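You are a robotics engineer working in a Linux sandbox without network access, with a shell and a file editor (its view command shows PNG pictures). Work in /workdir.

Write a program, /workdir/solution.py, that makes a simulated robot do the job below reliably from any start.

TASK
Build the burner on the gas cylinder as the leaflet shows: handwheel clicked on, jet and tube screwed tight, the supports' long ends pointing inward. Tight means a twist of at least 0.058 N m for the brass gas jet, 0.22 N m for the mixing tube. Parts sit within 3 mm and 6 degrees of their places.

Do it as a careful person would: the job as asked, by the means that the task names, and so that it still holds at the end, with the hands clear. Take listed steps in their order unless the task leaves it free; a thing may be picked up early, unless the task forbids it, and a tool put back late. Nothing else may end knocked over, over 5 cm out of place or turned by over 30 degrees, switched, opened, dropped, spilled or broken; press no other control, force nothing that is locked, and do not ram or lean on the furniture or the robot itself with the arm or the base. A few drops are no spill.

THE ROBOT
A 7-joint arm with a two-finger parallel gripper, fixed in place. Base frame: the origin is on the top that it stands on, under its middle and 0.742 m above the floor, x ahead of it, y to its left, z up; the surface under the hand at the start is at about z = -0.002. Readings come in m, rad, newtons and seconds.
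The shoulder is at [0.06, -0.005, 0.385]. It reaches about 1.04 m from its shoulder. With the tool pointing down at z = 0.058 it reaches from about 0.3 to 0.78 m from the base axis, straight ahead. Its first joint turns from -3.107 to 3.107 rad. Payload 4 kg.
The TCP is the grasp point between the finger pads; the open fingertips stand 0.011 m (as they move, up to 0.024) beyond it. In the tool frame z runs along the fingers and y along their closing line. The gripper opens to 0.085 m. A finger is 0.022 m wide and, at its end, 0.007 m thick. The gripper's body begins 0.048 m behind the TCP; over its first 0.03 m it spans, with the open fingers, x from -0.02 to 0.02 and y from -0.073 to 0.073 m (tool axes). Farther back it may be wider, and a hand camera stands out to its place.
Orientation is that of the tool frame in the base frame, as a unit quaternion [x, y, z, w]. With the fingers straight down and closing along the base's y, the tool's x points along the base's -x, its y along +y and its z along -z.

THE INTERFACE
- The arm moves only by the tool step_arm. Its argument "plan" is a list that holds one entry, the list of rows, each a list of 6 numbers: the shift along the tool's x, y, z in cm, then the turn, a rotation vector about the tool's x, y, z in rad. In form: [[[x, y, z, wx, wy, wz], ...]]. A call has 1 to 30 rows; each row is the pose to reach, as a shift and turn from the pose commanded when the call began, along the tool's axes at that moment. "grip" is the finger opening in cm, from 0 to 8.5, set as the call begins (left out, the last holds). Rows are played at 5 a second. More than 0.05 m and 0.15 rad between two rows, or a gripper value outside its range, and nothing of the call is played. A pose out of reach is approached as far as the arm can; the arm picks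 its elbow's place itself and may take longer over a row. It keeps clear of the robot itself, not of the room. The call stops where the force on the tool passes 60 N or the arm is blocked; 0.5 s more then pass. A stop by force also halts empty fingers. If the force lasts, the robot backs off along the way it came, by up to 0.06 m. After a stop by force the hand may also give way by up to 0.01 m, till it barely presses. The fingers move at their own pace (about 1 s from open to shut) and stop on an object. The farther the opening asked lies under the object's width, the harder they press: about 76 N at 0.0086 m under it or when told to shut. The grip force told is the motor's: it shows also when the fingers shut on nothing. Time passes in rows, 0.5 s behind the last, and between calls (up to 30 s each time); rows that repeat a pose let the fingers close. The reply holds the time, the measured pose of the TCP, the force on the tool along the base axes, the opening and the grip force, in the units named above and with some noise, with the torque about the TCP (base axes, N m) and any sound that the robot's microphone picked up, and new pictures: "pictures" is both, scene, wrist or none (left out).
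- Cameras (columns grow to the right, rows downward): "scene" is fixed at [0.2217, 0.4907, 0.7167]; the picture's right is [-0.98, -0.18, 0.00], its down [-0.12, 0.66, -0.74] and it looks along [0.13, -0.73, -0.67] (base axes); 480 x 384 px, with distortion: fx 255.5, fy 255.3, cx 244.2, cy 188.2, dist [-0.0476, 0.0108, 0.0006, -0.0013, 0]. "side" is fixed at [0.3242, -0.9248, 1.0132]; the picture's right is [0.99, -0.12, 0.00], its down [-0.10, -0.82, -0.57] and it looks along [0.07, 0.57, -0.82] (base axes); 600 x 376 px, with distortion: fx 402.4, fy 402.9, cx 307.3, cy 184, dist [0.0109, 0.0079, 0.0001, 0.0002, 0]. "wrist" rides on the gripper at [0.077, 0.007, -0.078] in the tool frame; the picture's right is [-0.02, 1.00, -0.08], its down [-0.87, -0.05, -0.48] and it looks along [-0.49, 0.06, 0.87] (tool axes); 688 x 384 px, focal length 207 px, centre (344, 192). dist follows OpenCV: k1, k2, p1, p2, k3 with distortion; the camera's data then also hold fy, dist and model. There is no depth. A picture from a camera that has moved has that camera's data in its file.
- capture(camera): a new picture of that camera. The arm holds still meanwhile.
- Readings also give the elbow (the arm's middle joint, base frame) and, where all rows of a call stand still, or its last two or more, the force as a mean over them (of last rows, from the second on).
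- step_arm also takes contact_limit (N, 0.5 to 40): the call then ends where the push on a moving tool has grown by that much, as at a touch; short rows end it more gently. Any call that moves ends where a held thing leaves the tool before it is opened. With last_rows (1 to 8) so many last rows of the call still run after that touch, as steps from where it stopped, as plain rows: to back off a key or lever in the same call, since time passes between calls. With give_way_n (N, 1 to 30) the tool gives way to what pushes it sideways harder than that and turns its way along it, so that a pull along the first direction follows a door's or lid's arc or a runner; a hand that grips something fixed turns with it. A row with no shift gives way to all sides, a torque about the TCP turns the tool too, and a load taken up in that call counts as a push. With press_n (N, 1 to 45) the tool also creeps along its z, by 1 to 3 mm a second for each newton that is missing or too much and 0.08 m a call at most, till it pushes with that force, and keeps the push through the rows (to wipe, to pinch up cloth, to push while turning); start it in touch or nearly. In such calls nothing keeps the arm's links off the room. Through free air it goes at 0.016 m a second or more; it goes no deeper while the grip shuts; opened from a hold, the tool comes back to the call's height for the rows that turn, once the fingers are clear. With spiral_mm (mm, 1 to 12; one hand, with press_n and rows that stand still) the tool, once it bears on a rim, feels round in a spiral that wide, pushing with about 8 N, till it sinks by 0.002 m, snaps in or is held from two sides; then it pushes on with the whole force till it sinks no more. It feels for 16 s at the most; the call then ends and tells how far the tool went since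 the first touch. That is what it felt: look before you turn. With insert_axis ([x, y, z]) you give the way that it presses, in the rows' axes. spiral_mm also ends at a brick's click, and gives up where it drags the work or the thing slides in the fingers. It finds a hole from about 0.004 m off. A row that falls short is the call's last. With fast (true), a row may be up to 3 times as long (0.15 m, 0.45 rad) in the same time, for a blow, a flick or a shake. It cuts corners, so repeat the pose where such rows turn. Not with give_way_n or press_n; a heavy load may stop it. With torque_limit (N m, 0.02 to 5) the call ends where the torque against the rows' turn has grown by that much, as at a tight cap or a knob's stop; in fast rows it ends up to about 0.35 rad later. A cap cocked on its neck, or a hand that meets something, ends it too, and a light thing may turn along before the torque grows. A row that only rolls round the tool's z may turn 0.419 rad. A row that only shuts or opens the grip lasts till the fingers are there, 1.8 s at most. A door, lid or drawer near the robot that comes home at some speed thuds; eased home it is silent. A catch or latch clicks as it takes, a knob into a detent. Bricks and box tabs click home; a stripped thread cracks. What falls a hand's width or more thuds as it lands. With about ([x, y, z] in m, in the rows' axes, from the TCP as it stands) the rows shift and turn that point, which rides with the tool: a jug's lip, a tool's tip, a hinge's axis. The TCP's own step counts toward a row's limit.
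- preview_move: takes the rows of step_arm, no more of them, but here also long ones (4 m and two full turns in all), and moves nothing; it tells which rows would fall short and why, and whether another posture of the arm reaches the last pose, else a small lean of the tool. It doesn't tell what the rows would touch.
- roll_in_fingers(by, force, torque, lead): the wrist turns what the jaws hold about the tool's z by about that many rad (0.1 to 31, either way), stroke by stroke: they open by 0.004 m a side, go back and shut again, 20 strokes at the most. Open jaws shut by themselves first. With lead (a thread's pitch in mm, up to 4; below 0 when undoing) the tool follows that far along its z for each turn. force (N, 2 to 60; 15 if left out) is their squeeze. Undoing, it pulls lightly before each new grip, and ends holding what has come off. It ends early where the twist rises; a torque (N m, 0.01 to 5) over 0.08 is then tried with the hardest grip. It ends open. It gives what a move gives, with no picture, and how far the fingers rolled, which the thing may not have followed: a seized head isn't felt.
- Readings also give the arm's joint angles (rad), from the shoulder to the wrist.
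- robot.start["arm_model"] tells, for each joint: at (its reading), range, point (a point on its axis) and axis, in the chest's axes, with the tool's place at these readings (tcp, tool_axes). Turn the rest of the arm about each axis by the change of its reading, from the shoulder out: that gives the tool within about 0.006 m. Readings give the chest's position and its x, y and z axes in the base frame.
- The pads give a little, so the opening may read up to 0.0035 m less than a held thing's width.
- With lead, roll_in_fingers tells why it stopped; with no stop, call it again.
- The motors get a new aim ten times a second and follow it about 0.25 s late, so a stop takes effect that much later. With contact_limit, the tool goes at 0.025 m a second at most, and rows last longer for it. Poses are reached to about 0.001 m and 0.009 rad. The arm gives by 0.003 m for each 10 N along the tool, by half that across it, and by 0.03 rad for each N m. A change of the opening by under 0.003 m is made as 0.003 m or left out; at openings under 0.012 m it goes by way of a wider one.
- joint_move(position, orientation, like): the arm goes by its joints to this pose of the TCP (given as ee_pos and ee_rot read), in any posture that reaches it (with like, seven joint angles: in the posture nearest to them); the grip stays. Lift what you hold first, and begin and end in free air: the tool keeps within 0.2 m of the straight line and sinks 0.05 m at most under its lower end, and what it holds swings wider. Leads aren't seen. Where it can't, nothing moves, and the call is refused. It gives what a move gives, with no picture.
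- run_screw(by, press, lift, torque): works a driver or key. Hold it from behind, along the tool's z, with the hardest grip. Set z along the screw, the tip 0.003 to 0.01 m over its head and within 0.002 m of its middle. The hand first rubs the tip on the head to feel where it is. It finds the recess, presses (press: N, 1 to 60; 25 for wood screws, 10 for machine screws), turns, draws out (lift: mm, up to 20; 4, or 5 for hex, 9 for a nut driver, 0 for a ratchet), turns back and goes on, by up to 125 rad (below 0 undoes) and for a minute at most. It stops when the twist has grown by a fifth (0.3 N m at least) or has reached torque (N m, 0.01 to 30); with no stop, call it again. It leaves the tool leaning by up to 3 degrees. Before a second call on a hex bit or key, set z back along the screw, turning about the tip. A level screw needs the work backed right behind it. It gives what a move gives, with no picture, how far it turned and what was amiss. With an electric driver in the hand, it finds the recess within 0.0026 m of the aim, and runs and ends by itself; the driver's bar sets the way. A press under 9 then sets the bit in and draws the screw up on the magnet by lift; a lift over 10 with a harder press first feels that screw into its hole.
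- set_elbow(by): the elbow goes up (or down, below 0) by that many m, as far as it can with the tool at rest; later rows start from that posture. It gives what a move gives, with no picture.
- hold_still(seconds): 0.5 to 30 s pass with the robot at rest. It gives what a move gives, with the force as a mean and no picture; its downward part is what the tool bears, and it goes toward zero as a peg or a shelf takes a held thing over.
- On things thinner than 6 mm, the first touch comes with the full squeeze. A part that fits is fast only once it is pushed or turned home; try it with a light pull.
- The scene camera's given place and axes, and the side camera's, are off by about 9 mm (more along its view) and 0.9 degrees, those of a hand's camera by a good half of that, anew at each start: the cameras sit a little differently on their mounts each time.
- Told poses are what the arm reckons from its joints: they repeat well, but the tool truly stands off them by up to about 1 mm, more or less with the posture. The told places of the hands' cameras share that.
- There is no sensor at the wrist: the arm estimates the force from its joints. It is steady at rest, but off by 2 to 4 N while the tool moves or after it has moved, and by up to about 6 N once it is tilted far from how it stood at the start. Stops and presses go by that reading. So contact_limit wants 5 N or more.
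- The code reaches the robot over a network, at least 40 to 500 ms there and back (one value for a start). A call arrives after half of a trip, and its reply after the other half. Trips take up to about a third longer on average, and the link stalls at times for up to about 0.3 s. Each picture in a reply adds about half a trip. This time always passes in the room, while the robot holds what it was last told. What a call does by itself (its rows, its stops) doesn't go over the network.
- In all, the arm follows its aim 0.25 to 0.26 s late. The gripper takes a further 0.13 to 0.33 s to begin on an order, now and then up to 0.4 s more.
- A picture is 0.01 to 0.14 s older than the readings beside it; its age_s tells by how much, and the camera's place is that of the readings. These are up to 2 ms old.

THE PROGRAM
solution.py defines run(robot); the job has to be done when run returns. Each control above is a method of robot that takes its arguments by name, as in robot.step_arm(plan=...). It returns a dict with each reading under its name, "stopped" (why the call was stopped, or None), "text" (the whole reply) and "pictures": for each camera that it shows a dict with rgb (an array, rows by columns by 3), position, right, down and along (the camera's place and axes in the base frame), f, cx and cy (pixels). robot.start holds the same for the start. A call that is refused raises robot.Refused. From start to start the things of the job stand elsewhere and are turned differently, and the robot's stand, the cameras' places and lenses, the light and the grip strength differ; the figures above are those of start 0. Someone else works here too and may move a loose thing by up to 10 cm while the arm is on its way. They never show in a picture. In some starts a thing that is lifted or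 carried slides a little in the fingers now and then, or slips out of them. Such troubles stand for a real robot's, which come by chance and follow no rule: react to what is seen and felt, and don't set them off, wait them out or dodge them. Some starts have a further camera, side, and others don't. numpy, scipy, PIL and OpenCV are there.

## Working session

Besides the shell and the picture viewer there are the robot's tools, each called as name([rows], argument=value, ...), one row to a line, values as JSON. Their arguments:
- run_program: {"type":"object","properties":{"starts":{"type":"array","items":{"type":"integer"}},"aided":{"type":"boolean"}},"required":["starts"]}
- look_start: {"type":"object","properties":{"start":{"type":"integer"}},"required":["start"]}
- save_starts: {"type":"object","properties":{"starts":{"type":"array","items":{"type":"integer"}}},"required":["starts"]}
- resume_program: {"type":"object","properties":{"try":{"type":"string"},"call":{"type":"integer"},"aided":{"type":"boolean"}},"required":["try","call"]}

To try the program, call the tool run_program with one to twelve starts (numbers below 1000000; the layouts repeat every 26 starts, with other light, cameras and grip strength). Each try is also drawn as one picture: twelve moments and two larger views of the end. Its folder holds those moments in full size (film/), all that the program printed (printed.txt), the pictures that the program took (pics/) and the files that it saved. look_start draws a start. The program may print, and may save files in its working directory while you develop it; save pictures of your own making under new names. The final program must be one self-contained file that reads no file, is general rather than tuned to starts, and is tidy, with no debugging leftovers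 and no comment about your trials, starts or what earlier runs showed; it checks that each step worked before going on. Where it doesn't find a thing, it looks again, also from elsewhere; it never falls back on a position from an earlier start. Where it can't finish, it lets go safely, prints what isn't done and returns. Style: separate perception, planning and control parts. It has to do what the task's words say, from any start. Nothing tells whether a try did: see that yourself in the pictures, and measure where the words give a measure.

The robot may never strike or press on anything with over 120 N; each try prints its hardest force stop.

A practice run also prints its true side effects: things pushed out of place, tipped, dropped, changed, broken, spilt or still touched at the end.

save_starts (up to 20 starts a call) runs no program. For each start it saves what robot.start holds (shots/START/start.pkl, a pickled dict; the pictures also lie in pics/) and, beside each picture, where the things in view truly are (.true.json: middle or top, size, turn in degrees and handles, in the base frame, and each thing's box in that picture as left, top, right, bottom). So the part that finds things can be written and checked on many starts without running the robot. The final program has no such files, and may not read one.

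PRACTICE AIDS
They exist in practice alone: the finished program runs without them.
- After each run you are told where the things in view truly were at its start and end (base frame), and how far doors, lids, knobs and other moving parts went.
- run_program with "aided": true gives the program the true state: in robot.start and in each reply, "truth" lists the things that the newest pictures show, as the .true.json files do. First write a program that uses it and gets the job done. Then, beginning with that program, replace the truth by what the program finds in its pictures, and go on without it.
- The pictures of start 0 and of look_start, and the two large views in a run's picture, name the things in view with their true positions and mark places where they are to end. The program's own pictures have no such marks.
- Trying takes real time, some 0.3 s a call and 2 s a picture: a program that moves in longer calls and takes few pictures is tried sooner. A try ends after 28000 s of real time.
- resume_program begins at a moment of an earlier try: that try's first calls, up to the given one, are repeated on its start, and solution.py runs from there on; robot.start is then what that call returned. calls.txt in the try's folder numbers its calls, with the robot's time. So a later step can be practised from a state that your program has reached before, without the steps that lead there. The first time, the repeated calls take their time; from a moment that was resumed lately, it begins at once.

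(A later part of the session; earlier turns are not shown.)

```bash
cd /workdir && cat src/d_views.py src/e_scene.py src/k_kin.py
```

```text
# ======================================================================================
# Perception
# ======================================================================================

EDGE_CONTRAST = 12.0  # grey levels per pixel at which an edge counts half
EDGE_BINS = 12


def tool_pose(reading):
    return pose(reading["ee_pos"], Rotation.from_quat(reading["ee_rot"]).as_matrix())


def camera_pose(picture):
    axes = np.column_stack([picture["right"], picture["down"], picture["along"]])
    return pose(picture["position"], Rotation.from_matrix(axes).as_matrix())


def blur(image, sigma):
    return cv2.GaussianBlur(image.astype(np.float32), (0, 0), sigma)


class Camera:
    """Where the wrist camera sits on the hand: as told, and as measured."""

    def __init__(self, reading, picture):
        self.told_mount = inverse(tool_pose(reading)) @ camera_pose(picture)
        self.mount = self.told_mount.copy()


class View:
    """One picture of the wrist camera."""

    def __init__(self, picture, camera, gap):
        self.camera, self.gap = camera, gap
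        self.tool = camera_pose(picture) @ inverse(camera.told_mount)
        self.focal = picture["f"]
        self.centre = np.array([picture["cx"], picture["cy"]]) - 0.5
        self.rgb = np.asarray(picture["rgb"])
        self.size = np.array(self.rgb.shape[1::-1])

    @property
    def pose(self):
        return self.tool @ self.camera.mount

    @property
    def eye(self):
        return self.pose[:3, 3]

    def vivid(self):
        """The picture with its colours doubled, so that things stand out from grain and shadows."""
        colours = self.rgb.astype(np.float32)
        return 2 * colours - colours.mean(axis=2, keepdims=True)

    def tones(self):
        """Per pixel, as logarithms: red over green, green over blue, and brightness."""
        red, green, blue = np.log(blur(self.rgb, 0.7) + 8).transpose(2, 0, 1)
        return np.dstack([red - green, green - blue, (red + green + blue) / 3])

    def edge_maps(self):
        """How much of an edge each pixel shows (0 to 255), for each direction of the edge's normal."""
        smooth = blur(self.vivid, 0.6)
        gx, gy = (cv2.Sobel(smooth, cv2.CV_32F, *order) / 8 for order in ((1, 0), (0, 1)))
        xx, xy, yy = (gx * gx).sum(axis=2), (gx * gy).sum(axis=2), (gy * gy).sum(axis=2)
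        maps = []
        for angle in np.arange(EDGE_BINS) * 2 * np.pi / EDGE_BINS:
            across = np.maximum((xx - yy) * np.cos(angle) + 2 * xy * np.sin(angle), 0)
            maps.append(blur(255 * across ** 2 / (xx + yy + 1e-3) / (xx + yy + EDGE_CONTRAST ** 2), 0.6))
        return np.array(maps).astype(np.uint8)

    def open_sight(self):
        """The pixels that the hand doesn't cover."""
        return ~self.cover([apply(self.tool, hull) for hull in finger_hulls(self.gap)])

    def cover(self, hulls):
        """The pixels covered by convex bodies, with a small margin."""
        mask = np.zeros(self.size[::-1], np.uint8)
        for hull in hulls:
            ahead = hull[(hull - self.eye) @ self.pose[:3, 2] > 5 * MM]
            if len(ahead) >= 3:
                cv2.fillConvexPoly(mask, cv2.convexHull(np.round(self.project(ahead)).astype(np.int32)), 1)
        return cv2.dilate(mask, np.ones((5, 5), np.uint8)) > 0

    def project(self, points):
        local = apply(inverse(self.pose), points)
        return local[..., :2] / np.maximum(local[..., 2:], 1e-4) * self.focal + self.centre

    def cells(self, pixels):
        """Row and column indices of the pixels, clamped to the picture."""
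        index = np.round(np.clip(pixels, 0, self.size - 1)).astype(int)
        return index[..., 1], index[..., 0]

    def shows(self, pixels):
        return np.all((pixels > 3) & (pixels < self.size - 4), axis=-1) & self.open_sight[self.cells(pixels)]

    def outline(self, shape, frame, spacing=2.5):
        """Points on a shape's visible edges, about so many pixels apart, with their pixels and normals."""
        pixel = norm(self.eye - frame[:3, 3]) / self.focal
        points, directions = shape.edges(apply(np.linalg.inv(frame), self.eye), spacing * pixel)
        points = apply(frame, points)
        pixels = self.project(points)
        along = self.project(points + pixel * directions @ frame[:3, :3].T) - pixels
        broadside = norm(along) > 0.25
        return points[broadside], pixels[broadside], unit(along[broadside, ::-1] * (1, -1))

    def nearest_edges(self, pixels, normals, window):
        """How far along each normal the likeliest edge lies, in pixels, and how clear it is (0 to 1)."""
        offsets = np.arange(-window - 1, window + 1.01, 0.25)
        across = pixels[:, None] + offsets[:, None] * normals[:, None]
        along = normals[:, None, ::-1] * (1, -1)
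        profile = np.mean([cv2.remap(self.vivid, (across + k * along).astype(np.float32), None, cv2.INTER_CUBIC)
                           for k in (-1, 0, 1)], axis=0)
        slope = 4 * norm(ndimage.gaussian_filter1d(profile, 2, axis=1, order=1))
        before, here, after, offsets = slope[:, :-2], slope[:, 1:-1], slope[:, 2:], offsets[1:-1]
        peaks = (here >= before) & (here > after) & (np.abs(offsets) <= window)
        merit = peaks * here / (here + 2 * EDGE_CONTRAST) * np.exp(-(offsets / window) ** 2)
        best = np.arange(len(pixels)), merit.argmax(axis=1)
        before, here, after = before[best], here[best], after[best]
        fine = 0.125 * np.clip((before - after) / (before - 2 * here + after - 1e-6), -1, 1)
        return offsets[best[1]] + fine, peaks[best] * here ** 2 / (here ** 2 + EDGE_CONTRAST ** 2)


def slide(direction, spread):
    """A freedom of a fit: a shift of about that spread."""
    move = np.zeros((4, 4))
    move[:3, 3] = np.asarray(direction) * spread
    return move


def swing(axis, about, spread):
    """A freedom of a fit: a turn of about that spread."""
    move = np.zeros((4, 4))
    move[:3, :3] = np.cross(np.eye(3), axis) * spread
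    move[:3, 3] = -move[:3, :3] @ about
    return move


def swell(about, spread):
    """A freedom of a fit: a change of size by about that share."""
    move = np.zeros((4, 4))
    move[:3] = np.column_stack([np.eye(3), -about]) * spread
    return move


def scan(shape, frames, offsets, views, own=False):
    """Tries every frame at every offset; gives each frame's best match and its place, best first.

    own says that the shape belongs to the hand, which then doesn't count as covering it.
    """
    results = []
    for frame in frames:
        total, count = np.zeros(len(offsets)), np.zeros(len(offsets))
        for view in views:
            points, _, normals = view.outline(shape, frame, spacing=3.5)
            bins = np.round(azimuth(normals.T) / np.pi * EDGE_BINS).astype(int) % EDGE_BINS
            pixels = view.project(points + offsets[:, None])
            shown = own | view.shows(pixels)
            total += np.sum(view.edge_maps[(bins, *view.cells(pixels))] * shown, axis=1) / 255
            count += 0.7 * shown.sum(axis=1) + 0.3 * len(points)
        match = total / np.maximum(count, 1)
        results.append((match.max(), shifted(frame, offsets[match.argmax()])))
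    return sorted(results, key=lambda result: -result[0])


def edge_equations(shape, frame, view, window, moves, own=False):
    """One row for each edge point: its shift in pixels under each move, its miss, and its weight."""
    points, pixels, normals = view.outline(shape, frame)
    shown = own | view.shows(pixels)
    if not shown.any():
        return np.zeros((0, len(moves) + 2))
    points, pixels, normals = points[shown], pixels[shown], normals[shown]
    shifts = [np.sum((view.project(points + 1e-3 * apply(move, points)) - pixels) * normals, axis=1) / 1e-3
              for move in moves]
    return np.column_stack([*shifts, *view.nearest_edges(pixels, normals, window)])


def robust_step(equations, window, so_far):
    """How much of each move meets the equations best, stray edges aside; all moves tend to zero."""
    rows = np.vstack(equations)
    shifts, misses, clarity = rows[:, :-2], rows[:, -2], rows[:, -1]
    step = np.zeros(len(so_far))
    for tolerance in window * np.array([2, 1, 0.6, 0.45, 0.45, 0.45]):
        weights = clarity / (1 + ((misses - shifts @ step) / tolerance) ** 2) ** 2
        step = np.linalg.solve(shifts.T @ (shifts * weights[:, None]) + np.eye(len(step)),
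                               shifts.T @ (weights * misses) - so_far)
    return step


def fit(shape, frame, views, moves, windows=(3, 2, 1.5, 1.2)):
    """Moves the frame, within the given freedoms, until the shape's edges lie on those in the views."""
    so_far = np.zeros(len(moves))
    for window in windows:
        step = robust_step([edge_equations(shape, frame, view, window, moves) for view in views], window, so_far)
        so_far += step
        frame = expm(np.tensordot(step, moves, 1)) @ frame
    return frame


def agreement(shape, frame, views, own=False):
    """The share of the shape's visible edges that the views bear out."""
    rows = np.vstack([edge_equations(shape, frame, view, 1.5, [], own) for view in views])
    return np.sum(rows[:, 1] * np.exp(-(rows[:, 0] / 0.8) ** 2)) / (len(rows) + 8)


def calibrate(camera, views, valve=None, windows=(3, 2, 2, 1.5, 1.2, 1.2)):
    """Corrects the camera's mount on the finger pads and, if given, on the valve, whose frame it returns."""
    eye = camera.mount[:3, 3]
    mount_moves = [slide(axis, 5 * MM) for axis in np.eye(3)] + [swing(axis, eye, 0.5 * DEG) for axis in np.eye(3)]
    valve_moves = [] if valve is None else valve_freedoms(valve)
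    so_far = np.zeros(6 + len(valve_moves))
    for window in windows:
        equations = []
        for view in views:
            moves = [-view.tool @ move @ inverse(view.tool) for move in mount_moves]
            fixed = [0 * move for move in valve_moves]
            rows = edge_equations(pads(view.gap), view.tool, view, window, moves + fixed, own=True)
            rows[:, -1] /= len(views)
            equations.append(rows)
            if valve is not None:
                equations.append(edge_equations(VALVE, valve, view, window, moves + valve_moves))
        step = robust_step(equations, window, so_far)
        so_far += step
        camera.mount = expm(np.tensordot(step[:6], mount_moves, 1)) @ camera.mount
        if valve is not None:
            valve = expm(np.tensordot(step[6:], valve_moves, 1)) @ valve
    return valve


def valve_freedoms(valve):
    origin = valve[:3, 3]
    return [slide(axis, 10 * MM) for axis in np.eye(3)] + [swing(EZ, origin, 5 * DEG), swell(origin, 0.03)]


def calibrate_on_pads(camera, views):
    """A first correction of the camera's mount, from where the pads appear."""
    offsets = lattice(*[(axis, 14 * MM, 1 * MM) for axis in camera.mount[:3, :2].T],
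                      (camera.mount[:3, 2], 18 * MM, 2 * MM))
    found = []
    for view in views:
        match, frame = scan(pads(view.gap), [view.tool], offsets @ view.tool[:3, :3].T, [view], own=True)[0]
        found.append(apply(inverse(view.tool), frame[:3, 3]))
    camera.mount = shifted(camera.mount, -np.median(found, axis=0))
    calibrate(camera, views)


class Thing:
    """Something in the room, with the room to leave round it."""

    def __init__(self, shape, frame, margin=0.0, part=None):
        self.shape, self.frame, self.margin, self.part = shape, frame, margin, part

    @property
    def middle(self):
        return apply(self.frame, self.shape.middle)

    def hulls(self):
        return [apply(self.frame, hull) for hull in self.shape.hulls]

    def distance(self, points):
        return self.shape.distance(apply(inverse(self.frame), points)) - self.margin

    def hides(self, points, eye):
        local = inverse(self.frame)
        return self.shape.hides(apply(local, points), apply(local, eye))


class Palette:
    """The colours of the wooden table and of the dull room in this light, and cues measured against them."""

    def __init__(self, views):
        tones = np.vstack([view.tones[view.open_sight][::7] for view in views])
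        hues = tones[tones[:, 2] > np.percentile(tones[:, 2], 15), :2]
        warmth = hues @ (2, 1)
        self.room, self.table = (np.median(hues[np.abs(warmth - level) < 0.05], axis=0)
                                 for level in np.percentile(warmth, (15, 95)))
        for _ in range(5):
            wooden = self.woodiness(hues) > WOOD_SHARE
            self.room, self.table = np.median(hues[~wooden], axis=0), np.median(hues[wooden], axis=0)

    def woodiness(self, tones):
        """0 for the room's colour, 1 for the table's."""
        way = (self.table - self.room) * (4, 1)
        return (tones[..., :2] - self.room) @ way / ((self.table - self.room) @ way)


class Chart:
    """A square grid over the table, on which level planes are drawn as seen from straight above."""

    def __init__(self, middle, reach, cell):
        self.corner, self.cell, self.count = np.asarray(middle)[:2] - reach, cell, int(2 * reach / cell)

    def points(self, cells, height):
        """The points at (column, row) cells."""
        flat = self.corner + np.asarray(cells) * self.cell
        return np.concatenate([flat, np.full(flat.shape[:-1] + (1,), height)], axis=-1)

    def grid(self, height):
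        return self.points(np.dstack(np.meshgrid(*[np.arange(self.count)] * 2)), height)

    def draw(self, view, image, height, sight):
        """The image laid on the plane at this height, and which cells the pixels in sight cover."""
        pixels = view.project(self.grid(height))
        shown = view.shows(pixels) & sight[view.cells(pixels)]
        return cv2.remap(image.astype(np.float32), pixels.astype(np.float32), None, cv2.INTER_LINEAR), shown

    def peaks(self, response, spacing, count, height):
        """The points with the strongest response, at least a spacing apart."""
        tops = (response > 0) & (response == ndimage.maximum_filter(response, int(2 * spacing / self.cell) + 1))
        order = np.argsort(-response[tops])[:count]
        return self.points(np.argwhere(tops)[order, ::-1], height), response[tops][order]


WOOD_SHARE = 0.6
ROOM = Chart((0, 0), 1.4, 10 * MM)


def wood_votes(views, palette, height):
    """For each cell of the room's chart: 1 where the views show wood behind it, -1 where they don't."""
    total = count = 0
    for view in views:
        wood, shown = ROOM.draw(view, palette.woodiness(view.tones) > WOOD_SHARE, height, view.open_sight)
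        total, count = total + (2 * wood - 1) * shown, count + shown
    return total / np.maximum(count, 1)


def find_table(views, palette):
    """The corners of the table top, counter-clockwise."""
    labels, _ = ndimage.label(ndimage.binary_opening(wood_votes(views, palette, 0.0) > 0, iterations=2))
    areas = np.bincount(labels.ravel())[1:]
    cells = np.argwhere(np.isin(labels, 1 + np.flatnonzero(areas > 0.1 * areas.max())))[:, ::-1]
    return ROOM.points(cv2.boxPoints(cv2.minAreaRect(cells.astype(np.float32))), 0.0)[:, :2]


def stencil(outline, rim):
    """A filter for the room's chart that wants no wood inside an outline, and wood in a rim round it."""
    distance = polygon_distance(Chart((0, 0), 0.305, ROOM.cell).grid(0.0)[..., :2] + ROOM.cell / 2, outline)
    inside, beside = distance < 0, (distance > rim[0]) & (distance < rim[1])
    return beside / beside.sum() - 2 * inside / inside.sum()


def find_cylinder(views, palette):
    """The valve's frame, roughly, or None."""
    body = 0.08 * np.column_stack([np.cos(around(16)), np.sin(around(16))])
    response = cv2.filter2D(wood_votes(views, palette, 0.09), -1, stencil(body, (0.04, 0.08)))
    rings = []
    for spot in ROOM.peaks(response, 0.08, 5, FLANGE_HEIGHT * MM)[0]:
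        offsets = lattice((EX, 51 * MM, 3 * MM), (EY, 51 * MM, 3 * MM), (EZ, 30 * MM, 7.5 * MM))
        rings += scan(RING, [pose(spot - 8 * MM * EZ)], offsets, views)
    for _, ring in sorted(rings, key=lambda result: -result[0])[:2]:
        offsets = lattice((EX, 4 * MM, 2 * MM), (EY, 4 * MM, 2 * MM), (EZ, 6 * MM, 6 * MM))
        for _, frame in scan(VALVE, [turned(ring, angle * EZ) for angle in around(120)], offsets, views)[:1]:
            frame = fit(VALVE, frame, views, valve_freedoms(frame))
            print('cyl', [round(r[0], 2) for r in rings], round(agreement(VALVE, frame, views), 2), end=' ')
            if agreement(VALVE, frame, views) > 0.2:
                return frame
    return None


def wood_share(shape, frame, views, palette):
    """The share of the shape that would lie where the views show the bare table."""
    wooden = []
    for view in views:
        pixels = view.project(apply(frame, shape.filling))
        wooden.extend(palette.woodiness(view.tones[view.cells(pixels[view.shows(pixels)])]) > WOOD_SHARE)
    return np.mean(wooden) if wooden else 1.0


def find_leaflet(views, palette, table, things):
    """The frame of the leaflet's stand, or None."""
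    votes, floor = wood_votes(views, palette, 0.0), ROOM.grid(0.0)
    votes[polygon_distance(floor[..., :2], table) > 0] *= 0.4
    for thing in things:
        votes[thing.distance(floor + 0.08 * EZ) < 0.02] = 0.5
    footprint = np.array(rectangle(-0.2, 0.2, -0.09, 0.09))
    tries = []
    for angle in around(72)[:36]:
        turn = rotation(angle * EZ)
        response = cv2.filter2D(votes, -1, stencil(footprint @ turn[:2, :2].T, (0.015, 0.04)))
        tries += [(strength, pose(spot, turn)) for spot, strength in zip(*ROOM.peaks(response, 0.05, 2, 0.0))]
    results = []
    for _, frame in sorted(tries, key=lambda result: -result[0])[:8]:
        for frame in (frame, turned(frame, np.pi * EZ)):
            origin = frame[:3, 3]
            moves = [slide(EX, 0.03), slide(EY, 0.03), slide(EZ, 2 * MM), swing(EZ, origin, 8 * DEG), swell(origin, 0.01)]
            frame = fit(LEAFLET, frame, views, moves, windows=(16, 12, 8, 5, 3, 2))
            results.append((agreement(LEAFLET, frame, views) - wood_share(LEAFLET, frame, views, palette), frame))
    print('leaf', np.sort([r[0] for r in results])[::-1][:8].round(2), end=' ')
    merit, frame = max(results, key=lambda result: result[0])
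    return frame if merit > 0.0 else None


class Kinematics:
    """The arm's chain, built from the model that the robot reports."""

    def __init__(self, start):
        model = start["arm_model"]
        chest = np.array(start["chest position"])
        self.rest = np.array(model["at"])
        self.low, self.high = np.array(model["range"]).T
        self.points = np.array(model["point"]) + chest
        self.axes = unit(model["axis"])
        tool_axes = Rotation.from_matrix(np.array(model["tool_axes"]).T).as_matrix()
        self.tool = pose(np.array(model["tcp"]) + chest, tool_axes)
        self.shoulder = self.points[1]
        self.upper_arm = norm(self.points[3] - self.points[1])
        self.forearm = norm(self.points[5] - self.points[3])
        self.hand = norm(self.tool[:3, 3] - self.points[5])

    def chain(self, joints):
        """The tool's pose, and a point on each joint's axis with its direction."""
        turn, shift = np.eye(3), np.zeros(3)
        points, axes = np.empty((7, 3)), np.empty((7, 3))
        for k in range(7):
            points[k], axes[k] = turn @ self.points[k] + shift, turn @ self.axes[k]
            turn = turn @ rotation(self.axes[k] * (joints[k] - self.rest[k]))
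            shift = points[k] - turn @ self.points[k]
        return pose(shift, turn) @ self.tool, points, axes

    def solve(self, target, seed, free=(1, 1, 1, 1, 1, 1, 1)):
        """The joint angles near the seed that reach the target, or None."""
        joints = np.array(seed, float)
        for _ in range(25):
            tool, points, axes = self.chain(joints)
            shift, turn = difference(tool, target)
            error = np.r_[shift, 0.3 * turn]
            if norm(error) < 0.3 * MM:
                return joints
            jacobian = np.vstack([np.cross(axes, tool[:3, 3] - points).T, 0.3 * axes.T]) * free
            step = jacobian.T @ np.linalg.solve(jacobian @ jacobian.T + 1e-5 * np.eye(6), error)
            joints += step * min(1.0, 0.5 / np.abs(step).max())
        return None

    def margin(self, joints):
        """How far the joints are from the nearest end of their ranges."""
        return min((joints - self.low).min(), (self.high - joints).min())

    def elbow_angle(self, target):
        """The bend of the elbow that the target asks for, or None beyond its range."""
        reach = norm(target[:3, 3] - self.hand * target[:3, 2] - self.shoulder)
        cosine = (reach ** 2 - self.upper_arm ** 2 - self.forearm ** 2) / (2 * self.upper_arm * self.forearm)
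        return np.arccos(cosine) if np.cos(self.high[3] - 0.04) < cosine < np.cos(0.35) else None

    def postures(self, target):
        """The elbow-up postures that reach the target, one for each way the wrist can bend."""
        elbow = self.elbow_angle(target)
        if elbow is None:
            return []
        wrist = target[:3, 3] - self.hand * target[:3, 2] - self.shoulder
        lean = np.arctan2(norm(wrist[:2]), wrist[2]) - np.arctan2(
            self.forearm * np.sin(elbow), self.upper_arm + self.forearm * np.cos(elbow))
        found = []
        for side in (1, -1):
            joints = np.array([azimuth(wrist), lean, 0, elbow, 0, 0, 0])
            tool, _, axes = self.chain(joints)
            hinge = side * unit(np.cross(tool[:3, 2], target[:3, 2]))
            joints[4] = np.arctan2(np.cross(axes[5], hinge) @ axes[4], axes[5] @ hinge)
            joints[5] = side * angle_between(tool[:3, 2], target[:3, 2])
            tool, _, axes = self.chain(joints)
            joints[6] = difference(tool, target)[1] @ axes[6]
            joints = self.solve(target, joints, free=(1, 1, 0, 1, 1, 1, 1))
            if joints is not None and self.margin(wrap(joints)) > 0.03:
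                found.append(wrap(joints))
        return found
```

```bash
cd /workdir && cat dev/lib.py dev/t6.py dev/t7.py dev/base1.py dev/survey.py dev/pp.sh
```

```text
import glob,pickle,sys,time,os
for _f in sorted(glob.glob('/workdir/src/*.py')): exec(compile(open(_f).read(),_f,'exec'))
np.set_printoptions(precision=3,suppress=True,linewidth=200)
def loadrun(d,pat='*',cam=None):
    ws=[pickle.load(open(f,'rb')) for f in sorted(glob.glob(f'{d}/{pat}.pkl'))]
    if cam is None: T=ws[0]['T']; cam=Camera({'ee_pos':T[:3,3],'ee_rot':Rotation.from_matrix(T[:3,:3]).as_quat()},ws[0])
    tr={}
    for w in ws:
        for t in w.get('truth') or []: tr[(t['name'],round(t['centre'][0],2) if 'support' in t['name'] else 0,round(t['centre'][1],2) if 'support' in t['name'] else 0)]=t
    return cam,[View(w,cam,w['gap'] or .085) for w in ws],list(tr.values())
def tile(ims,cols,out='/workdir/dev/v.png'):
    ims=list(ims)
    while len(ims)%cols: ims.append(ims[0]*0)
    cv2.imwrite(out,np.vstack([np.hstack(ims[i:i+cols]) for i in range(0,len(ims),cols)]))
def overlay(v,items,size=(480,400),pad=8,label='',mask=False,whole=False):
    P=[v.outline(s,f,2.0)[1] for s,f in items]; A=np.clip(np.vstack(P),0,v.size)
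    lo,hi=(np.zeros(2),v.size) if whole else (A.min(0)-pad,A.max(0)+pad); z=min(size/(hi-lo)); c=(lo+hi)/2
    M=np.array([[z,0,size[0]/2-z*c[0]],[0,z,size[1]/2-z*c[1]]])
    src=v.rgb[:,:,::-1].copy()
    if mask: src[~v.open_sight,0]=120
    im=cv2.warpAffine(src,M,size,flags=cv2.INTER_CUBIC); im=(255*(im/255.)**0.8).astype(np.uint8)
    for pts,col in zip(P,[(255,0,255),(0,255,0),(255,255,0),(0,0,255)]*5):
        for p in np.clip(pts@M[:,:2].T+M[:,2],-9,9999): cv2.circle(im,tuple(np.round(p).astype(int)),1 if z>1.5 else 0,col,-1)
    cv2.putText(im,label,(3,14),0,0.5,(0,255,255),1); return im
from lib import *
ims=[]
for d in sorted(glob.glob('../runs/00[78]_start*')):
    cam,vs,tr=loadrun(d); calibrate_on_pads(cam,vs[:2]); t=time.time(); print(d[-2:],end=' ')
    pv=vs[:4]; pal=Palette(pv); tab=find_table(pv,pal); val=find_cylinder(pv,pal); print(round(time.time()-t,1),end=' ')
    th=[Thing(ROBOT_STAND,pose())]+([Thing(CYLINDER,val)] if val is not None else [])
    lf=find_leaflet(pv,pal,tab,th)
    L=[t for t in tr if t['name']=='leaflet']
    print(round(time.time()-t,1),(lf[:2,3]-L[0]['centre'][:2]).round(3)/MM if L else '',round(wrap(azimuth(lf[:,0])-L[0]['yaw']*DEG)/DEG,1) if L else '',round(norm(lf[:3,0])-L[0]['size'][0]/.41,2) if L else '')
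    pickle.dump((cam.mount,val,lf,tab),open('/tmp/sc%s.pk'%d[-2:],'wb'))
    im=cv2.cvtColor((wood_votes(pv,pal,0)*100+100).astype(np.uint8),cv2.COLOR_GRAY2BGR); C=lambda p:np.round((p[:,:2]-ROOM.corner)/ROOM.cell).astype(np.int32)
    cv2.polylines(im,[C(tab)],True,(0,255,0))
    for x in th+[Thing(LEAFLET,lf)]:
        for h in x.hulls(): cv2.polylines(im,[cv2.convexHull(C(h))],True,(255,0,255))
    im=im[20:260,90:].copy(); cv2.putText(im,d[-2:],(3,14),0,0.5,(0,255,255),1); ims.append(im)
tile(ims,8)
from lib import *
N={'red handwheel':(WHEEL,.013),'brass gas jet':(JET,.005),'wind shield':(SHIELD,.05),'mixing tube':(TUBE,.009),'brass burner head':(HEAD,.024),'black burner cap':(CAP,.024)}
rows={k:[] for k in N}; crops=[]
for d in sorted(glob.glob('../runs/00[78]_start*')):
    cam,vs,tr=loadrun(d); cam.mount,val,lf,tab=pickle.load(open('/tmp/sc%s.pk'%d[-2:],'rb')); val=calibrate(cam,vs,val); pal=Palette(vs[:4])
    pickle.dump((cam.mount,val,lf,tab),open('/tmp/sd%s.pk'%d[-2:],'wb'))
    col=[]
    for n,(part,r) in N.items():
        t=[t for t in tr if t['name']==n]
        if not t: col.append(np.zeros((80,80,3),np.uint8)); continue
        c=np.array(t[0]['centre']); ok=[v for v in vs if v.shows(v.project(c+lattice((EX,r*2,r*2),(EY,r*2,r*2)))).all() and not Thing(CYLINDER,val).hides(c+lattice((EX,r,r),(EY,r,r)),v.eye).any()]
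        if not ok: col.append(np.zeros((80,80,3),np.uint8)); continue
        v=min(ok,key=lambda v:norm(v.eye-c)); g=lattice((EX,r,r/4),(EY,r,r/4)); g=g[norm(g)<=r]
        ring=np.array([heading(a)*(part.shape.reach+.012) for a in around(30)])
        ce=v.tones[v.cells(v.project(c+g))].mean(0); su=np.median(v.tones[v.cells(v.project(c+ring))],0)
        rows[n].append(np.r_[ce,ce-su,pal.woodiness(ce),pal.room])
        p=v.project(c); h=part.shape.reach*1.5*v.focal/norm(v.eye-c)+3; z=40/h
        col.append(cv2.warpAffine(v.rgb[:,:,::-1],np.array([[z,0,40-z*p[0]],[0,z,40-z*p[1]]]),(80,80),flags=cv2.INTER_CUBIC))
    crops.append(np.vstack(col))
for n,r in rows.items():
    r=np.array(r); print(n,len(r)); print(np.percentile(r,(0,10,50,90,100),axis=0).round(2))
tile(crops,24)

import pickle
np.set_printoptions(precision=4,suppress=True,linewidth=200)
class A:
    def __init__(s,robot):
        s.r=robot; s.last=robot.start; s.n=0
        s.k=Kinematics(robot.start)
        w=robot.start['pictures'].get('wrist') or robot.capture(camera='wrist')['pictures']['wrist']
        s.mount=inverse(s.T)@pose(w['position'],Rotation.from_matrix(np.array([w['right'],w['down'],w['along']]).T).as_matrix())
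    @property
    def T(s): return pose(s.last['ee_pos'],Rotation.from_quat(s.last['ee_rot']).as_matrix())
    @property
    def q(s): return np.array(s.last['joint angles'])
    def go(s,T,step=0.03,rstep=0.14,hold=0,**kw):
        T0=s.T; rows=[]
        for P in straight_path(T0,T,step,rstep):
            D=inverse(T0)@P; rows.append([*(D[:3,3]*100).tolist(),*rotation_vector(D[:3,:3]).tolist()])
        rows+=[rows[-1]]*hold
        s.last=s.r.step_arm(plan=[rows[:30]],**kw)
        if s.last['stopped'] or 'out of reach' in s.last['text']: print('STOP',s.last['text'])
        return s.last
    def jm(s,T):
        qs=s.k.postures(T)
        if not qs: print('no posture',T[:3,3]); return False
        q=min(qs,key=lambda q:abs(q[4])+0.3*np.abs(q-s.q).max())
        t0=s.last['time']; dq=q-s.q
        try: s.last=s.r.joint_move(position=T[:3,3].tolist(),orientation=Rotation.from_matrix(T[:3,:3]).as_quat().tolist(),like=q.tolist())
        except s.r.Refused as e:
            print('REFUSED',e); return False
        print('jm dt %.1f dq %.2f qerr %.3f'%(s.last['time']-t0,np.abs(dq).max(),np.abs(q-s.q).max()),np.r_[difference(T,s.T)]*1000,s.last['stopped'])
        return True
    def campose(s,c,t,down):
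        a=unit(np.array(t)-c); r=unit(np.cross(down,a)); d=np.cross(a,r)
        return pose(c,np.array([r,d,a]).T)@inverse(s.mount)
    def snap(s,name,cam='wrist'):
        o=s.r.capture(camera=cam); w=dict(o['pictures'][cam])
        w['T']=s.T; w['gap']=s.last['finger_gap']; w['q']=s.q; w['truth']=o.get('truth')
        pickle.dump(w,open(f'{s.n:03d}_{name}.pkl','wb')); s.n+=1
        return w
def down(p,yaw,tilt=0):
    "camera side toward yaw; tilt>0 leans the hand's top toward the camera side"
    return pose(p,axes_from(-EZ*np.cos(tilt)-heading(yaw)*np.sin(tilt),heading(yaw)*np.cos(tilt)-EZ*np.sin(tilt)))
import json,glob,pickle,numpy as np,cv2
for s in range(26):
    T={}
    for f in glob.glob(f'shots/{s}/pics/*.true.json'):
        for t in json.load(open(f))['things']:
            T[(t['name'],tuple(t['centre']))]=t
    d=pickle.load(open(f'shots/{s}/start.pkl','rb'))
    print('==',s,d['ee_pos'],d['ee_rot'],[ (k,v['rgb'].shape[:2],v['f']) for k,v in d['pictures'].items()])
    for k in sorted(T):
        t=T[k]; print('   ',t['name'][:14].ljust(14),t['centre'],t['size'],t['yaw'],t['tilt'],t['foot_top_z'],{a:b for a,b in t.items() if a not in('name','centre','size','yaw','tilt','foot_top_z','box')} or '')
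#!/bin/bash
sed -E 's/\| (ee_rot|joint angles|elbow|chest position|chest axes|joints allow a turn about the tool.s z of): [^|]*//g' "$1" | grep -vE '^(ee_rot|joint angles|elbow|chest|joints allow|torque|finger_|contact_force|ee_pos)' | cut -c1-${2:-700}
```

View /workdir/start0/pics/000_side.png

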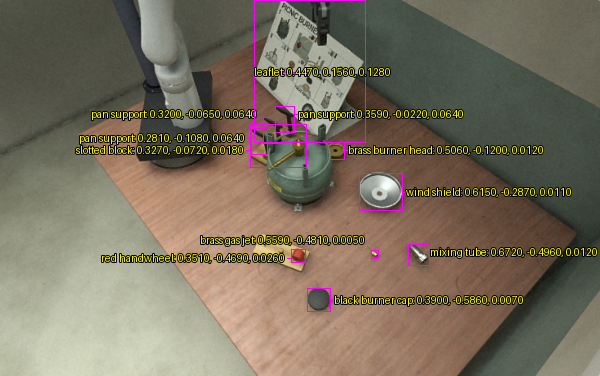

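```bash
cd /workdir && cat dev/survey.txt | head -60; ls runs/007_start27
```

```text
== 0 [0.4512, -0.0873, 0.4401] [-0.001, 1.0, 0.0, 0.0] [('scene', (384, 480), 255.5), ('wrist', (384, 688), 206.6), ('side', (376, 600), 402.4)]
    black burner c [0.39, -0.586, 0.007] [0.056, 0.056, 0.016] 8.0 0 [-0.002, 0.015] 
    brass burner h [0.506, -0.12, 0.012] [0.056, 0.056, 0.027] 146.0 0 [-0.002, 0.025] 
    brass gas jet  [0.559, -0.481, 0.005] [0.014, 0.014, 0.017] 48.0 90 [-0.002, 0.012] 
    leaflet        [0.447, 0.156, 0.128] [0.41, 0.188, 0.259] -59.0 0 [-0.002, 0.257] 
    mixing tube    [0.672, -0.496, 0.012] [0.031, 0.029, 0.053] -152.0 94 [-0.005, 0.029] 
    pan support    [0.281, -0.108, 0.064] [0.072, 0.006, 0.106] -42.0 3 [0.009, 0.12] 
    pan support    [0.32, -0.065, 0.064] [0.072, 0.006, 0.106] -42.0 3 [0.009, 0.12] 
    pan support    [0.359, -0.022, 0.064] [0.072, 0.006, 0.106] -42.0 3 [0.009, 0.12] 
    red handwheel  [0.351, -0.469, 0.026] [0.033, 0.031, 0.024] 151.0 90 [0.01, 0.041] 
    slotted block  [0.327, -0.072, 0.018] [0.101, 0.164, 0.039] -42.0 0 [-0.002, 0.037] 
    wind shield    [0.615, -0.287, 0.011] [0.126, 0.126, 0.025] -41.0 0 [-0.002, 0.024] 
== 1 [0.4567, 0.0566, 0.4414] [0.0, 1.0, 0.0, 0.001] [('scene', (384, 480), 242.7), ('wrist', (384, 688), 197.3), ('side', (376, 600), 488.8)]
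    black burner c [0.502, -0.103, 0.007] [0.054, 0.054, 0.016] 29.0 0 [-0.001, 0.015] 
    brass burner h [0.361, -0.1, 0.012] [0.054, 0.054, 0.026] -51.0 0 [-0.001, 0.025] 
    brass gas jet  [0.494, -0.032, 0.006] [0.014, 0.013, 0.017] -113.0 90 [-0.001, 0.012] 
    mixing tube    [0.471, 0.309, 0.012] [0.03, 0.028, 0.051] 9.0 94 [-0.004, 0.028] 
    pan support    [0.554, 0.493, 0.063] [0.069, 0.006, 0.103] -142.0 3 [0.009, 0.116] 
    pan support    [0.589, 0.449, 0.063] [0.069, 0.006, 0.103] -142.0 3 [0.009, 0.116] 
    pan support    [0.623, 0.405, 0.063] [0.069, 0.006, 0.103] -142.0 3 [0.009, 0.116] 
    parts board    [0.381, 0.057, 0.011] [0.14, 0.06, 0.024] -119.0 0 [-0.001, 0.023] 
    red handwheel  [0.369, 0.007, 0.025] [0.032, 0.03, 0.023] 62.0 90 [0.01, 0.04] 
    wind shield    [0.328, 0.254, 0.011] [0.121, 0.121, 0.024] -52.0 0 [-0.001, 0.023] 
== 2 [0.3824, -0.2238, 0.4902] [0.001, 1.0, 0.0, 0.0] [('scene', (384, 480), 171.0), ('wrist', (384, 688), 170.4), ('side', (376, 600), 507.7)]
    black burner c [0.205, -0.189, 0.0] [0.057, 0.057, 0.017] 91.0 0 [-0.008, 0.009] 
    brass burner h [0.176, -0.327, 0.006] [0.057, 0.057, 0.027] -17.0 0 [-0.008, 0.019] 
    brass gas jet  [0.445, -0.298, -0.001] [0.015, 0.014, 0.018] 33.0 90 [-0.008, 0.006] 
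    mixing tube    [0.485, -0.118, 0.006] [0.031, 0.03, 0.054] -125.0 94 [-0.011, 0.023] 
    pan support    [0.293, -0.673, 0.059] [0.072, 0.006, 0.108] 92.0 3 [0.003, 0.115] 
    pan support    [0.351, -0.671, 0.059] [0.072, 0.006, 0.108] 92.0 3 [0.003, 0.115] 
    pan support    [0.41, -0.669, 0.059] [0.072, 0.006, 0.108] 92.0 3 [0.003, 0.115] 
    red handwheel  [0.548, -0.248, 0.019] [0.033, 0.032, 0.024] -83.0 90 [0.004, 0.035] 
    wind shield    [0.31, 0.019, 0.005] [0.127, 0.127, 0.025] 3.0 0 [-0.008, 0.017] 
== 3 [0.3013, 0.3473, 0.4322] [0.0, 1.0, 0.0, 0.0] [('scene', (384, 480), 222.4), ('wrist', (384, 688), 207.4), ('side', (376, 600), 495.3)]
    black burner c [0.643, 0.518, 0.001] [0.057, 0.057, 0.017] -140.0 0 [-0.007, 0.01] 
    brass burner h [0.56, 0.317, 0.007] [0.057, 0.057, 0.028] 143.0 0 [-0.007, 0.021] 
    brass gas jet  [0.589, 0.194, 0.0] [0.015, 0.014, 0.018] -146.0 90 [-0.007, 0.007] 
    mixing tube    [0.63, 0.373, 0.007] [0.032, 0.03, 0.054] 18.0 94 [-0.01, 0.024] 
    pan support    [-0.005, 0.292, 0.061] [0.073, 0.006, 0.109] -11.0 3 [0.004, 0.117] 
    pan support    [0.006, 0.35, 0.061] [0.073, 0.006, 0.109] -11.0 3 [0.004, 0.117] 
    pan support    [0.017, 0.409, 0.061] [0.073, 0.006, 0.109] -11.0 3 [0.004, 0.117] 
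    red handwheel  [0.467, 0.218, 0.021] [0.034, 0.032, 0.025] 166.0 90 [0.005, 0.037] 
    wind shield    [0.373, 0.484, 0.006] [0.129, 0.129, 0.026] 163.0 0 [-0.007, 0.019] 
== 4 [0.2506, -0.3857, 0.4538] [-0.001, 1.0, 0.0, 0.0] [('scene', (384, 480), 208.2), ('wrist', (384, 688), 169.9), ('side', (376, 600), 498.4)]
    black burner c [0.903, -0.166, 0.003] [0.054, 0.054, 0.016] -14.0 0 [-0.005, 0.011] 
    brass burner h [0.486, -0.259, 0.008] [0.054, 0.054, 0.026] -165.0 0 [-0.005, 0.021] 
    brass gas jet  [0.406, -0.408, 0.002] [0.014, 0.013, 0.017] -2.0 90 [-0.005, 0.008] 
    mixing tube    [0.282, -0.201, 0.008] [0.03, 0.028, 0.051] -34.0 94 [-0.008, 0.024] 
    pan support    [0.288, -0.008, 0.059] [0.069, 0.006, 0.103] -35.0 3 [0.006, 0.113] 
    pan support    [0.32, 0.038, 0.059] [0.069, 0.006, 0.103] -35.0 3 [0.006, 0.113] 
    pan support    [0.352, 0.084, 0.059] [0.069, 0.006, 0.103] -35.0 3 [0.006, 0.113] 
    red handwheel  [0.446, -0.391, 0.022] [0.032, 0.03, 0.023] 117.0 90 [0.006, 0.037] 
    wind shield    [0.652, 0.013, 0.007] [0.122, 0.122, 0.024] -122.0 0 [-0.005, 0.019] 
== 5 [0.3965, -0.1858, 0.419] [0.0, 1.0, -0.001, 0.0] [('scene', (384, 480), 213.0), ('wrist', (384, 688), 169.6), ('side', (376, 600), 441.8)]
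    black burner c [0.655, -0.332, 0.002] [0.058, 0.058, 0.017] -42.0 0 [-0.006, 0.011] 
    brass burner h [0.389, -0.639, 0.008] [0.058, 0.058, 0.028] -44.0 0 [-0.006, 0.022] 
    brass gas jet  [0.744, -0.463, 0.001] [0.015, 0.014, 0.018] 46.0 90 [-0.006, 0.008] 
    leaflet        [0.465, 0.018, 0.131] [0.433, 0.199, 0.274] -58.0 0 [-0.006, 0.268] 
    mixing tube    [0.565, -0.308, 0.008] [0.032, 0.03, 0.055] -103.0 94 [-0.009, 0.025] 
    pan support    [0.219, -0.17, 0.062] [0.073, 0.006, 0.109] -61.0 3 [0.005, 0.118] 
000_pan.pkl
001_pan.pkl
002_pan.pkl
003_pan.pkl
004_mid.pkl
005_mid.pkl
006_mid.pkl
007_mid.pkl
calls.txt
film
film.png
pics
printed.txt
solution.py
```

```bash
cd /workdir && tail -50 runs/007_start27/solution.py; cd dev && time python t6.py
```

```text
        w=robot.start['pictures'].get('wrist') or robot.capture(camera='wrist')['pictures']['wrist']
        s.mount=inverse(s.T)@pose(w['position'],Rotation.from_matrix(np.array([w['right'],w['down'],w['along']]).T).as_matrix())
    @property
    def T(s): return pose(s.last['ee_pos'],Rotation.from_quat(s.last['ee_rot']).as_matrix())
    @property
    def q(s): return np.array(s.last['joint angles'])
    def go(s,T,step=0.03,rstep=0.14,hold=0,**kw):
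        T0=s.T; rows=[]
        for P in straight_path(T0,T,step,rstep):
            D=inverse(T0)@P; rows.append([*(D[:3,3]*100).tolist(),*rotation_vector(D[:3,:3]).tolist()])
        rows+=[rows[-1]]*hold
        s.last=s.r.step_arm(plan=[rows[:30]],**kw)
        if s.last['stopped'] or 'out of reach' in s.last['text']: print('STOP',s.last['text'])
        return s.last
    def jm(s,T):
        qs=s.k.postures(T)
        if not qs: print('no posture',T[:3,3]); return False
        q=min(qs,key=lambda q:abs(q[4])+0.3*np.abs(q-s.q).max())
        t0=s.last['time']; dq=q-s.q
        try: s.last=s.r.joint_move(position=T[:3,3].tolist(),orientation=Rotation.from_matrix(T[:3,:3]).as_quat().tolist(),like=q.tolist())
        except s.r.Refused as e:
            print('REFUSED',e); return False
        return True
    def campose(s,c,t,down):
        a=unit(np.array(t)-c); r=unit(np.cross(down,a)); d=np.cross(a,r)
        return pose(c,np.array([r,d,a]).T)@inverse(s.mount)
    def snap(s,name,cam='wrist'):
        o=s.r.capture(camera=cam); w=dict(o['pictures'][cam])
        w['T']=s.T; w['gap']=s.last['finger_gap']; w['q']=s.q; w['truth']=o.get('truth')
        pickle.dump(w,open(f'{s.n:03d}_{name}.pkl','wb')); s.n+=1
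        return w
def down(p,yaw,tilt=0):
    "camera side toward yaw; tilt>0 leans the hand's top toward the camera side"
    return pose(p,axes_from(-EZ*np.cos(tilt)-heading(yaw)*np.sin(tilt),heading(yaw)*np.cos(tilt)-EZ*np.sin(tilt)))
def run(robot):
    a=A(robot)
    tr={}
    def snap(n):
        w=a.snap(n)
        for t in w['truth'] or []: tr[t['name']]=np.array(t['centre'])
    snap('pan')
    sg=-np.sign(a.q[6])
    for k in range(3):
        a.last=robot.step_arm(plan=[[[0,0,0,0,0,float(-sg*np.pi/2*i/4)] for i in (1,2,3,4,4)]])
        snap('pan')
    pts=np.array([tr[k] for k in ('wind shield','brass burner head','black burner cap','red handwheel','brass gas jet','mixing tube') if k in tr])
    c=pts.mean(0)
    for t in (tr.get('pan support',c),tr.get('brass gas jet',c),tr.get('mixing tube',c),c):
        az=azimuth(t); r=np.clip(norm(t[:2])-0.1,0.33,0.62)
        a.jm(down(heading(az)*r+EZ*0.33,az,-20*DEG if r>0.4 else 0)); snap('mid')
27 cyl [np.float64(0.25), np.float64(0.16), np.float64(0.04), np.float64(0.05), np.float64(0.03)] 0.47 6.6 leaf [0.57 0.57 0.55 0.55 0.55 0.54 0.5  0.49] 7.6   
28 cyl [np.float64(0.49), np.float64(0.1), np.float64(0.14), np.float64(0.04), np.float64(0.03)] 0.6 7.4 leaf [0.81 0.81 0.81 0.81 0.81 0.43 0.43 0.43] 8.9 [ 1. -5.] -0.4 0.01
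29 cyl [np.float64(0.47), np.float64(0.12), np.float64(0.11), np.float64(0.05), np.float64(0.05)] 0.74 7.5 leaf [0.67 0.67 0.66 0.66 0.48 0.47 0.47 0.45] 8.5 [-1. -2.] 0.9 -0.01
30 cyl [np.float64(0.35), np.float64(0.14), np.float64(0.06), np.float64(0.1), np.float64(0.1)] 0.59 8.0 leaf [0.64 0.64 0.64 0.64 0.64 0.56 0.14 0.13] 9.8 [-5.  2.] -0.1 0.02
31 cyl [np.float64(0.37), np.float64(0.15), np.float64(0.13), np.float64(0.13), np.float64(0.06)] 0.62 9.3 leaf [0.33 0.32 0.29 0.24 0.24 0.22 0.22 0.16] 11.4 [-25.  34.] -4.4 -0.12
32 cyl [np.float64(0.47), np.float64(0.11), np.float64(0.16), np.float64(0.04), np.float64(0.03)] 0.67 7.5 leaf [0.74 0.74 0.74 0.67 0.67 0.67 0.6  0.59] 8.6 [ 3. -4.] -0.3 -0.02
33 cyl [np.float64(0.55), np.float64(0.14), np.float64(0.12), np.float64(0.0), np.float64(0.03)] 0.67 6.4 leaf [0.55 0.55 0.55 0.55 0.39 0.23 0.2  0.15] 7.7 [-2. -6.] 0.4 0.01
34 cyl [np.float64(0.39), np.float64(0.13), np.float64(0.04), np.float64(0.03), np.float64(0.12)] 0.6 6.1 leaf [0.72 0.72 0.72 0.72 0.72 0.72 0.55 0.55] 7.0 [-1. -0.] 0.4 0.0
35 cyl [np.float64(0.45), np.float64(0.14), np.float64(0.09), np.float64(0.13), np.float64(0.04)] 0.6 6.6 leaf [0.61 0.61 0.6  0.6  0.6  0.55 0.55 0.54] 7.5 [-4. -0.] 0.5 0.0
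36 cyl [np.float64(0.3), np.float64(0.13), np.float64(0.1), np.float64(0.02), np.float64(0.04)] 0.56 5.6 leaf [0.78 0.78 0.54 0.54 0.43 0.43 0.38 0.35] 6.4 [12.  7.] -0.2 0.01
37 cyl [np.float64(0.47), np.float64(0.12), np.float64(0.13), np.float64(0.06), np.float64(0.07)] 0.74 8.0 leaf [0.65 0.65 0.65 0.62 0.61 0.61 0.55 0.55] 9.0 [1. 0.] 179.6 -0.02
38 cyl [np.float64(0.32), np.float64(0.16), np.float64(0.14), np.float64(0.03), np.float64(0.08)] 0.61 6.0 leaf [0.68 0.68 0.68 0.67 0.67 0.65 0.65 0.48] 6.8 [14. -3.] -0.9 -0.06
39 cyl [np.float64(0.35), np.float64(0.06), np.float64(0.06), np.float64(0.05), np.float64(0.16)] 0.58 5.2 leaf [0.41 0.41 0.41 0.37 0.33 0.32 0.32 0.31] 6.0   
40 cyl [np.float64(0.42), np.float64(0.13), np.float64(0.12), np.float64(0.06), np.float64(0.03)] 0.49 6.5 leaf [0.45 0.4  0.4  0.4  0.4  0.38 0.38 0.38] 7.3 [  7. -11.] 1.2 -0.02
41 cyl [np.float64(0.51), np.float64(0.15), np.float64(0.14), np.float64(0.07), np.float64(0.06)] 0.68 6.6 leaf [0.67 0.66 0.66 0.66 0.66 0.66 0.66 0.6 ] 7.5 [-5. -1.] 0.1 -0.01
42 cyl [np.float64(0.14), np.float64(0.35), np.float64(0.03), np.float64(0.04), np.float64(0.1)] 0.63 6.4 leaf [0.42 0.37 0.36 0.36 0.28 0.27 0.21 0.19] 7.3 [ 94. -52.] -72.1 -0.08
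43 cyl [np.float64(0.42), np.float64(0.14), np.float64(0.1), np.float64(0.06), np.float64(0.05)] 0.52 7.9 leaf [0.78 0.78 0.78 0.78 0.78 0.28 0.28 0.27] 9.3 [-3.  2.] -0.4 0.02
44 cyl [np.float64(0.39), np.float64(0.13), np.float64(0.13), np.float64(0.04), np.float64(0.06)] 0.65 6.2 leaf [0.72 0.72 0.72 0.72 0.72 0.72 0.72 0.57] 7.0 [0. 3.] -0.2 -0.01
45 cyl [np.float64(0.34), np.float64(0.13), np.float64(0.14), np.float64(0.16), np.float64(0.03)] 0.57 6.0 leaf [0.65 0.65 0.48 0.44 0.44 0.43 0.31 0.28] 7.2 [ 2. -1.] -0.4 -0.0
46 cyl [np.float64(0.38), np.float64(0.15), np.float64(0.06), np.float64(0.07), np.float64(0.07)] 0.62 5.9 leaf [0.75 0.75 0.75 0.75 0.75 0.75 0.57 0.55] 6.7 [-0.  1.] 0.3 -0.0
47 cyl [np.float64(0.4), np.float64(0.15), np.float64(0.05), np.float64(0.12), np.float64(0.05)] 0.7 5.6 leaf [0.57 0.57 0.57 0.57 0.57 0.57 0.57 0.48] 6.4 [ 2. 12.] -0.7 0.02
48 cyl [np.float64(0.38), np.float64(0.14), np.float64(0.04), np.float64(0.04), np.float64(0.11)] 0.65 5.5 leaf [0.61 0.61 0.61 0.61 0.6  0.51 0.51 0.4 ] 6.2 [ 1. -7.] -0.3 0.04
49 cyl [np.float64(0.4), np.float64(0.12), np.float64(0.14), np.float64(0.07), np.float64(0.04)] 0.69 6.9 leaf [0.71 0.71 0.71 0.71 0.39 0.39 0.38 0.38] 8.4 [-3. -2.] -0.4 -0.02
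50 cyl [np.float64(0.43), np.float64(0.11), np.float64(0.14), np.float64(0.05), np.float64(0.05)] 0.64 5.8 leaf [0.69 0.69 0.69 0.69 0.69 0.55 0.54 0.54] 6.7 [4. 5.] 0.3 0.01
real	3m26.172s
user	3m32.694s
sys	0m17.503s
```

```bash
cd /workdir && cat dev/x3.py dev/x4.py dev/x5.py | head -230
```

```text
def run(robot):
    if 'arm_model' not in robot.start: robot.start['arm_model']=pickle.load(open('/workdir/shots/0/start.pkl','rb'))['arm_model']
    a=B(robot)
    a.grip(3.0); a.loc('open'); a.go(a.T@pose(-EZ*.04)); print(find(a.snap('j'),'jet')); a.go(up(a.T,.08))
    G=down(apply(V0,EZ*(.0182+.003+.0238)),-29*DEG)
    a.jm(up(G,.08)); a.snap('j'); a.go(G); a.go(G); a.snap('j'); a.loc('pre')
    for k in range(3):
        a.last=robot.roll_in_fingers(by=20,force=15,torque=.1,lead=1.0); a.say('roll'); a.loc('r'); print(find(a.snap('j'),'jet'))
        if a.last['stopped']: break
    print(a.last)
    a.go(up(a.T,.05)); a.snap('j')
def run(robot):
    a=B(robot)
    def tr(n,name):
        try: t=find(a.snap(n),name); print('   T',apply(inverse(V0),t['centre'])/MM,t['tilt'],t['yaw'],t['foot_top_z'])
        except IndexError: print('   T none')
    def press(n,ax,rows=15,**k):
        a.last=robot.step_arm(plan=[[[0]*6]*rows],press_n=n,insert_axis=[float(x) for x in ax],**k); a.say('press%d'%n)
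    a.go(up(a.T,.08))
    # shield
    S=pose((.615,-.287,-.0018)); az=-115*DEG
    G=down(S[:3,3]+heading(az)*.061+EZ*(.0165+.024),az+90*DEG)
    a.jm(up(G,.25)); a.grip(2.0); a.go(G); a.go(G); a.snap('s'); H=inverse(a.T)@S; a.grip(0); a.say('grip'); a.go(up(G,.28)); tr('s','shield')
    P=V0@pose(EZ*.042,rotation(EZ*145*DEG))@inverse(H)
    a.jm(up(P,.05)); a.go(P); a.go(P); tr('s','shield'); a.loc('pre',H)
    press(6,EZ,25); a.loc('6',H); tr('s','shield'); a.grip(2.0); a.go(up(a.T,.08)); tr('s','shield')
    # tube
    J=pose((.672,-.496,.012),axes_from(heading(118*DEG)*np.cos(4*DEG)-EZ*np.sin(4*DEG),EZ))
    ph=38*DEG
    z=-EZ*np.cos(ph)-heading(118*DEG)*np.sin(ph)
    R=axes_from(z,J[:3,2])
    G=pose(J[:3,3]+J[:3,2]*.008-R@np.array([.002,0,.016]),R)
    a.jm(up(G,.25)); a.grip(4.5); a.go(up(G,.03)); a.snap('t'); a.go(G,contact_limit=10); H=inverse(a.T)@J@pose(-EZ*.0263); a.grip(0.5); a.say('tube grip'); a.snap('t'); a.go(up(G,.3)); tr('t','tube')
    P=V0@pose(EZ*.040,axes_from(EZ,heading(0*DEG)))@inverse(H)
    a.jm(up(P,.1)); a.go(P); a.go(P); tr('t','tube'); a.loc('pre',H)
    press(6,-H[:3,2],25); a.loc('6',H); tr('t','tube')
    a.grip(4.0); a.go(a.T@pose(-EZ*.05)); tr('t','tube'); a.go(up(a.T,.08))
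    G=down(apply(V0,EZ*(.060)),-29*DEG)
    a.jm(up(G,.08)); a.snap('t'); a.go(G); a.go(G); a.loc('pre')
    for k in range(3):
        a.last=robot.roll_in_fingers(by=25,force=15,torque=.3,lead=1.5); a.say('roll'); a.loc('r'); tr('t','tube')
        if a.last['stopped']: break
    a.go(up(a.T,.06)); a.snap('t')
def run(robot):
    a=B(robot); tr,press=helpers(a)
    a.go(up(a.T,.05))
    for name,xy,tipz,z in (('head',(.506,-.12),.012,.062),('cap',(.39,-.586),.007,.08)):
        S=pose((*xy,-.0018))
        G=down(S[:3,3]+EZ*(tipz+.0185),38*DEG if name=='head' else -50*DEG)
        a.jm(up(G,.28)); a.grip(7.0); a.go(G,contact_limit=10) ; a.go(G); a.snap('s'); H=inverse(a.T)@S; a.grip(4.5); a.say('grip'); a.go(up(G,.28)); tr('s',name)
        P=pose(V0[:3,3]+EZ*z)@inverse(H)
        a.jm(up(P,.04)); a.go(P); a.go(P); tr('s',name); a.loc('pre',H)
        press(6,EZ,20); a.loc('6',H); tr('s',name);press(25,EZ,10); a.loc('25',H); press(2,EZ,10); a.loc('2',H); a.grip(7.0); a.loc('open',H); a.go(up(a.T,.07)); tr('s',name)
    for c,post in zip(((.281,-.108),(.32,-.065),(.359,-.022)),(-60,180,60)):
        top=np.array([*c,.1175])+heading(-42*DEG)*.0132
        G=down(top+EZ*(-.022+.024),-42*DEG)
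        a.jm(up(G,.24)); a.grip(2.5); a.go(G); a.go(G); a.snap('p'); H=inverse(a.T)@pose(top,rotation(EZ*-42*DEG)@rotation(EY*-3*DEG))@pose(-EZ*.106); a.grip(0); a.say('grip'); a.go(up(G,.04),step=.005); a.loc('out'); a.go(up(G,.26)); tr('p','support')
        P=V0@pose(heading(post*DEG)*.0868+EZ*.016,rotation(EZ*post*DEG))@inverse(H)
        a.jm(up(P,.07)); a.go(P); a.go(P); tr('p','support'); a.loc('pre',H)
        press(6,EZ,25); a.loc('6',H); tr('p','support'); press(25,EZ,10); a.loc('25',H); press(2,EZ,10); a.grip(2.5); a.go(up(a.T,.08)); tr('p','support')
    a.jm(down(V0[:3,3]+EZ*.2,0)); a.snap('end'); a.snap('end','side')
```

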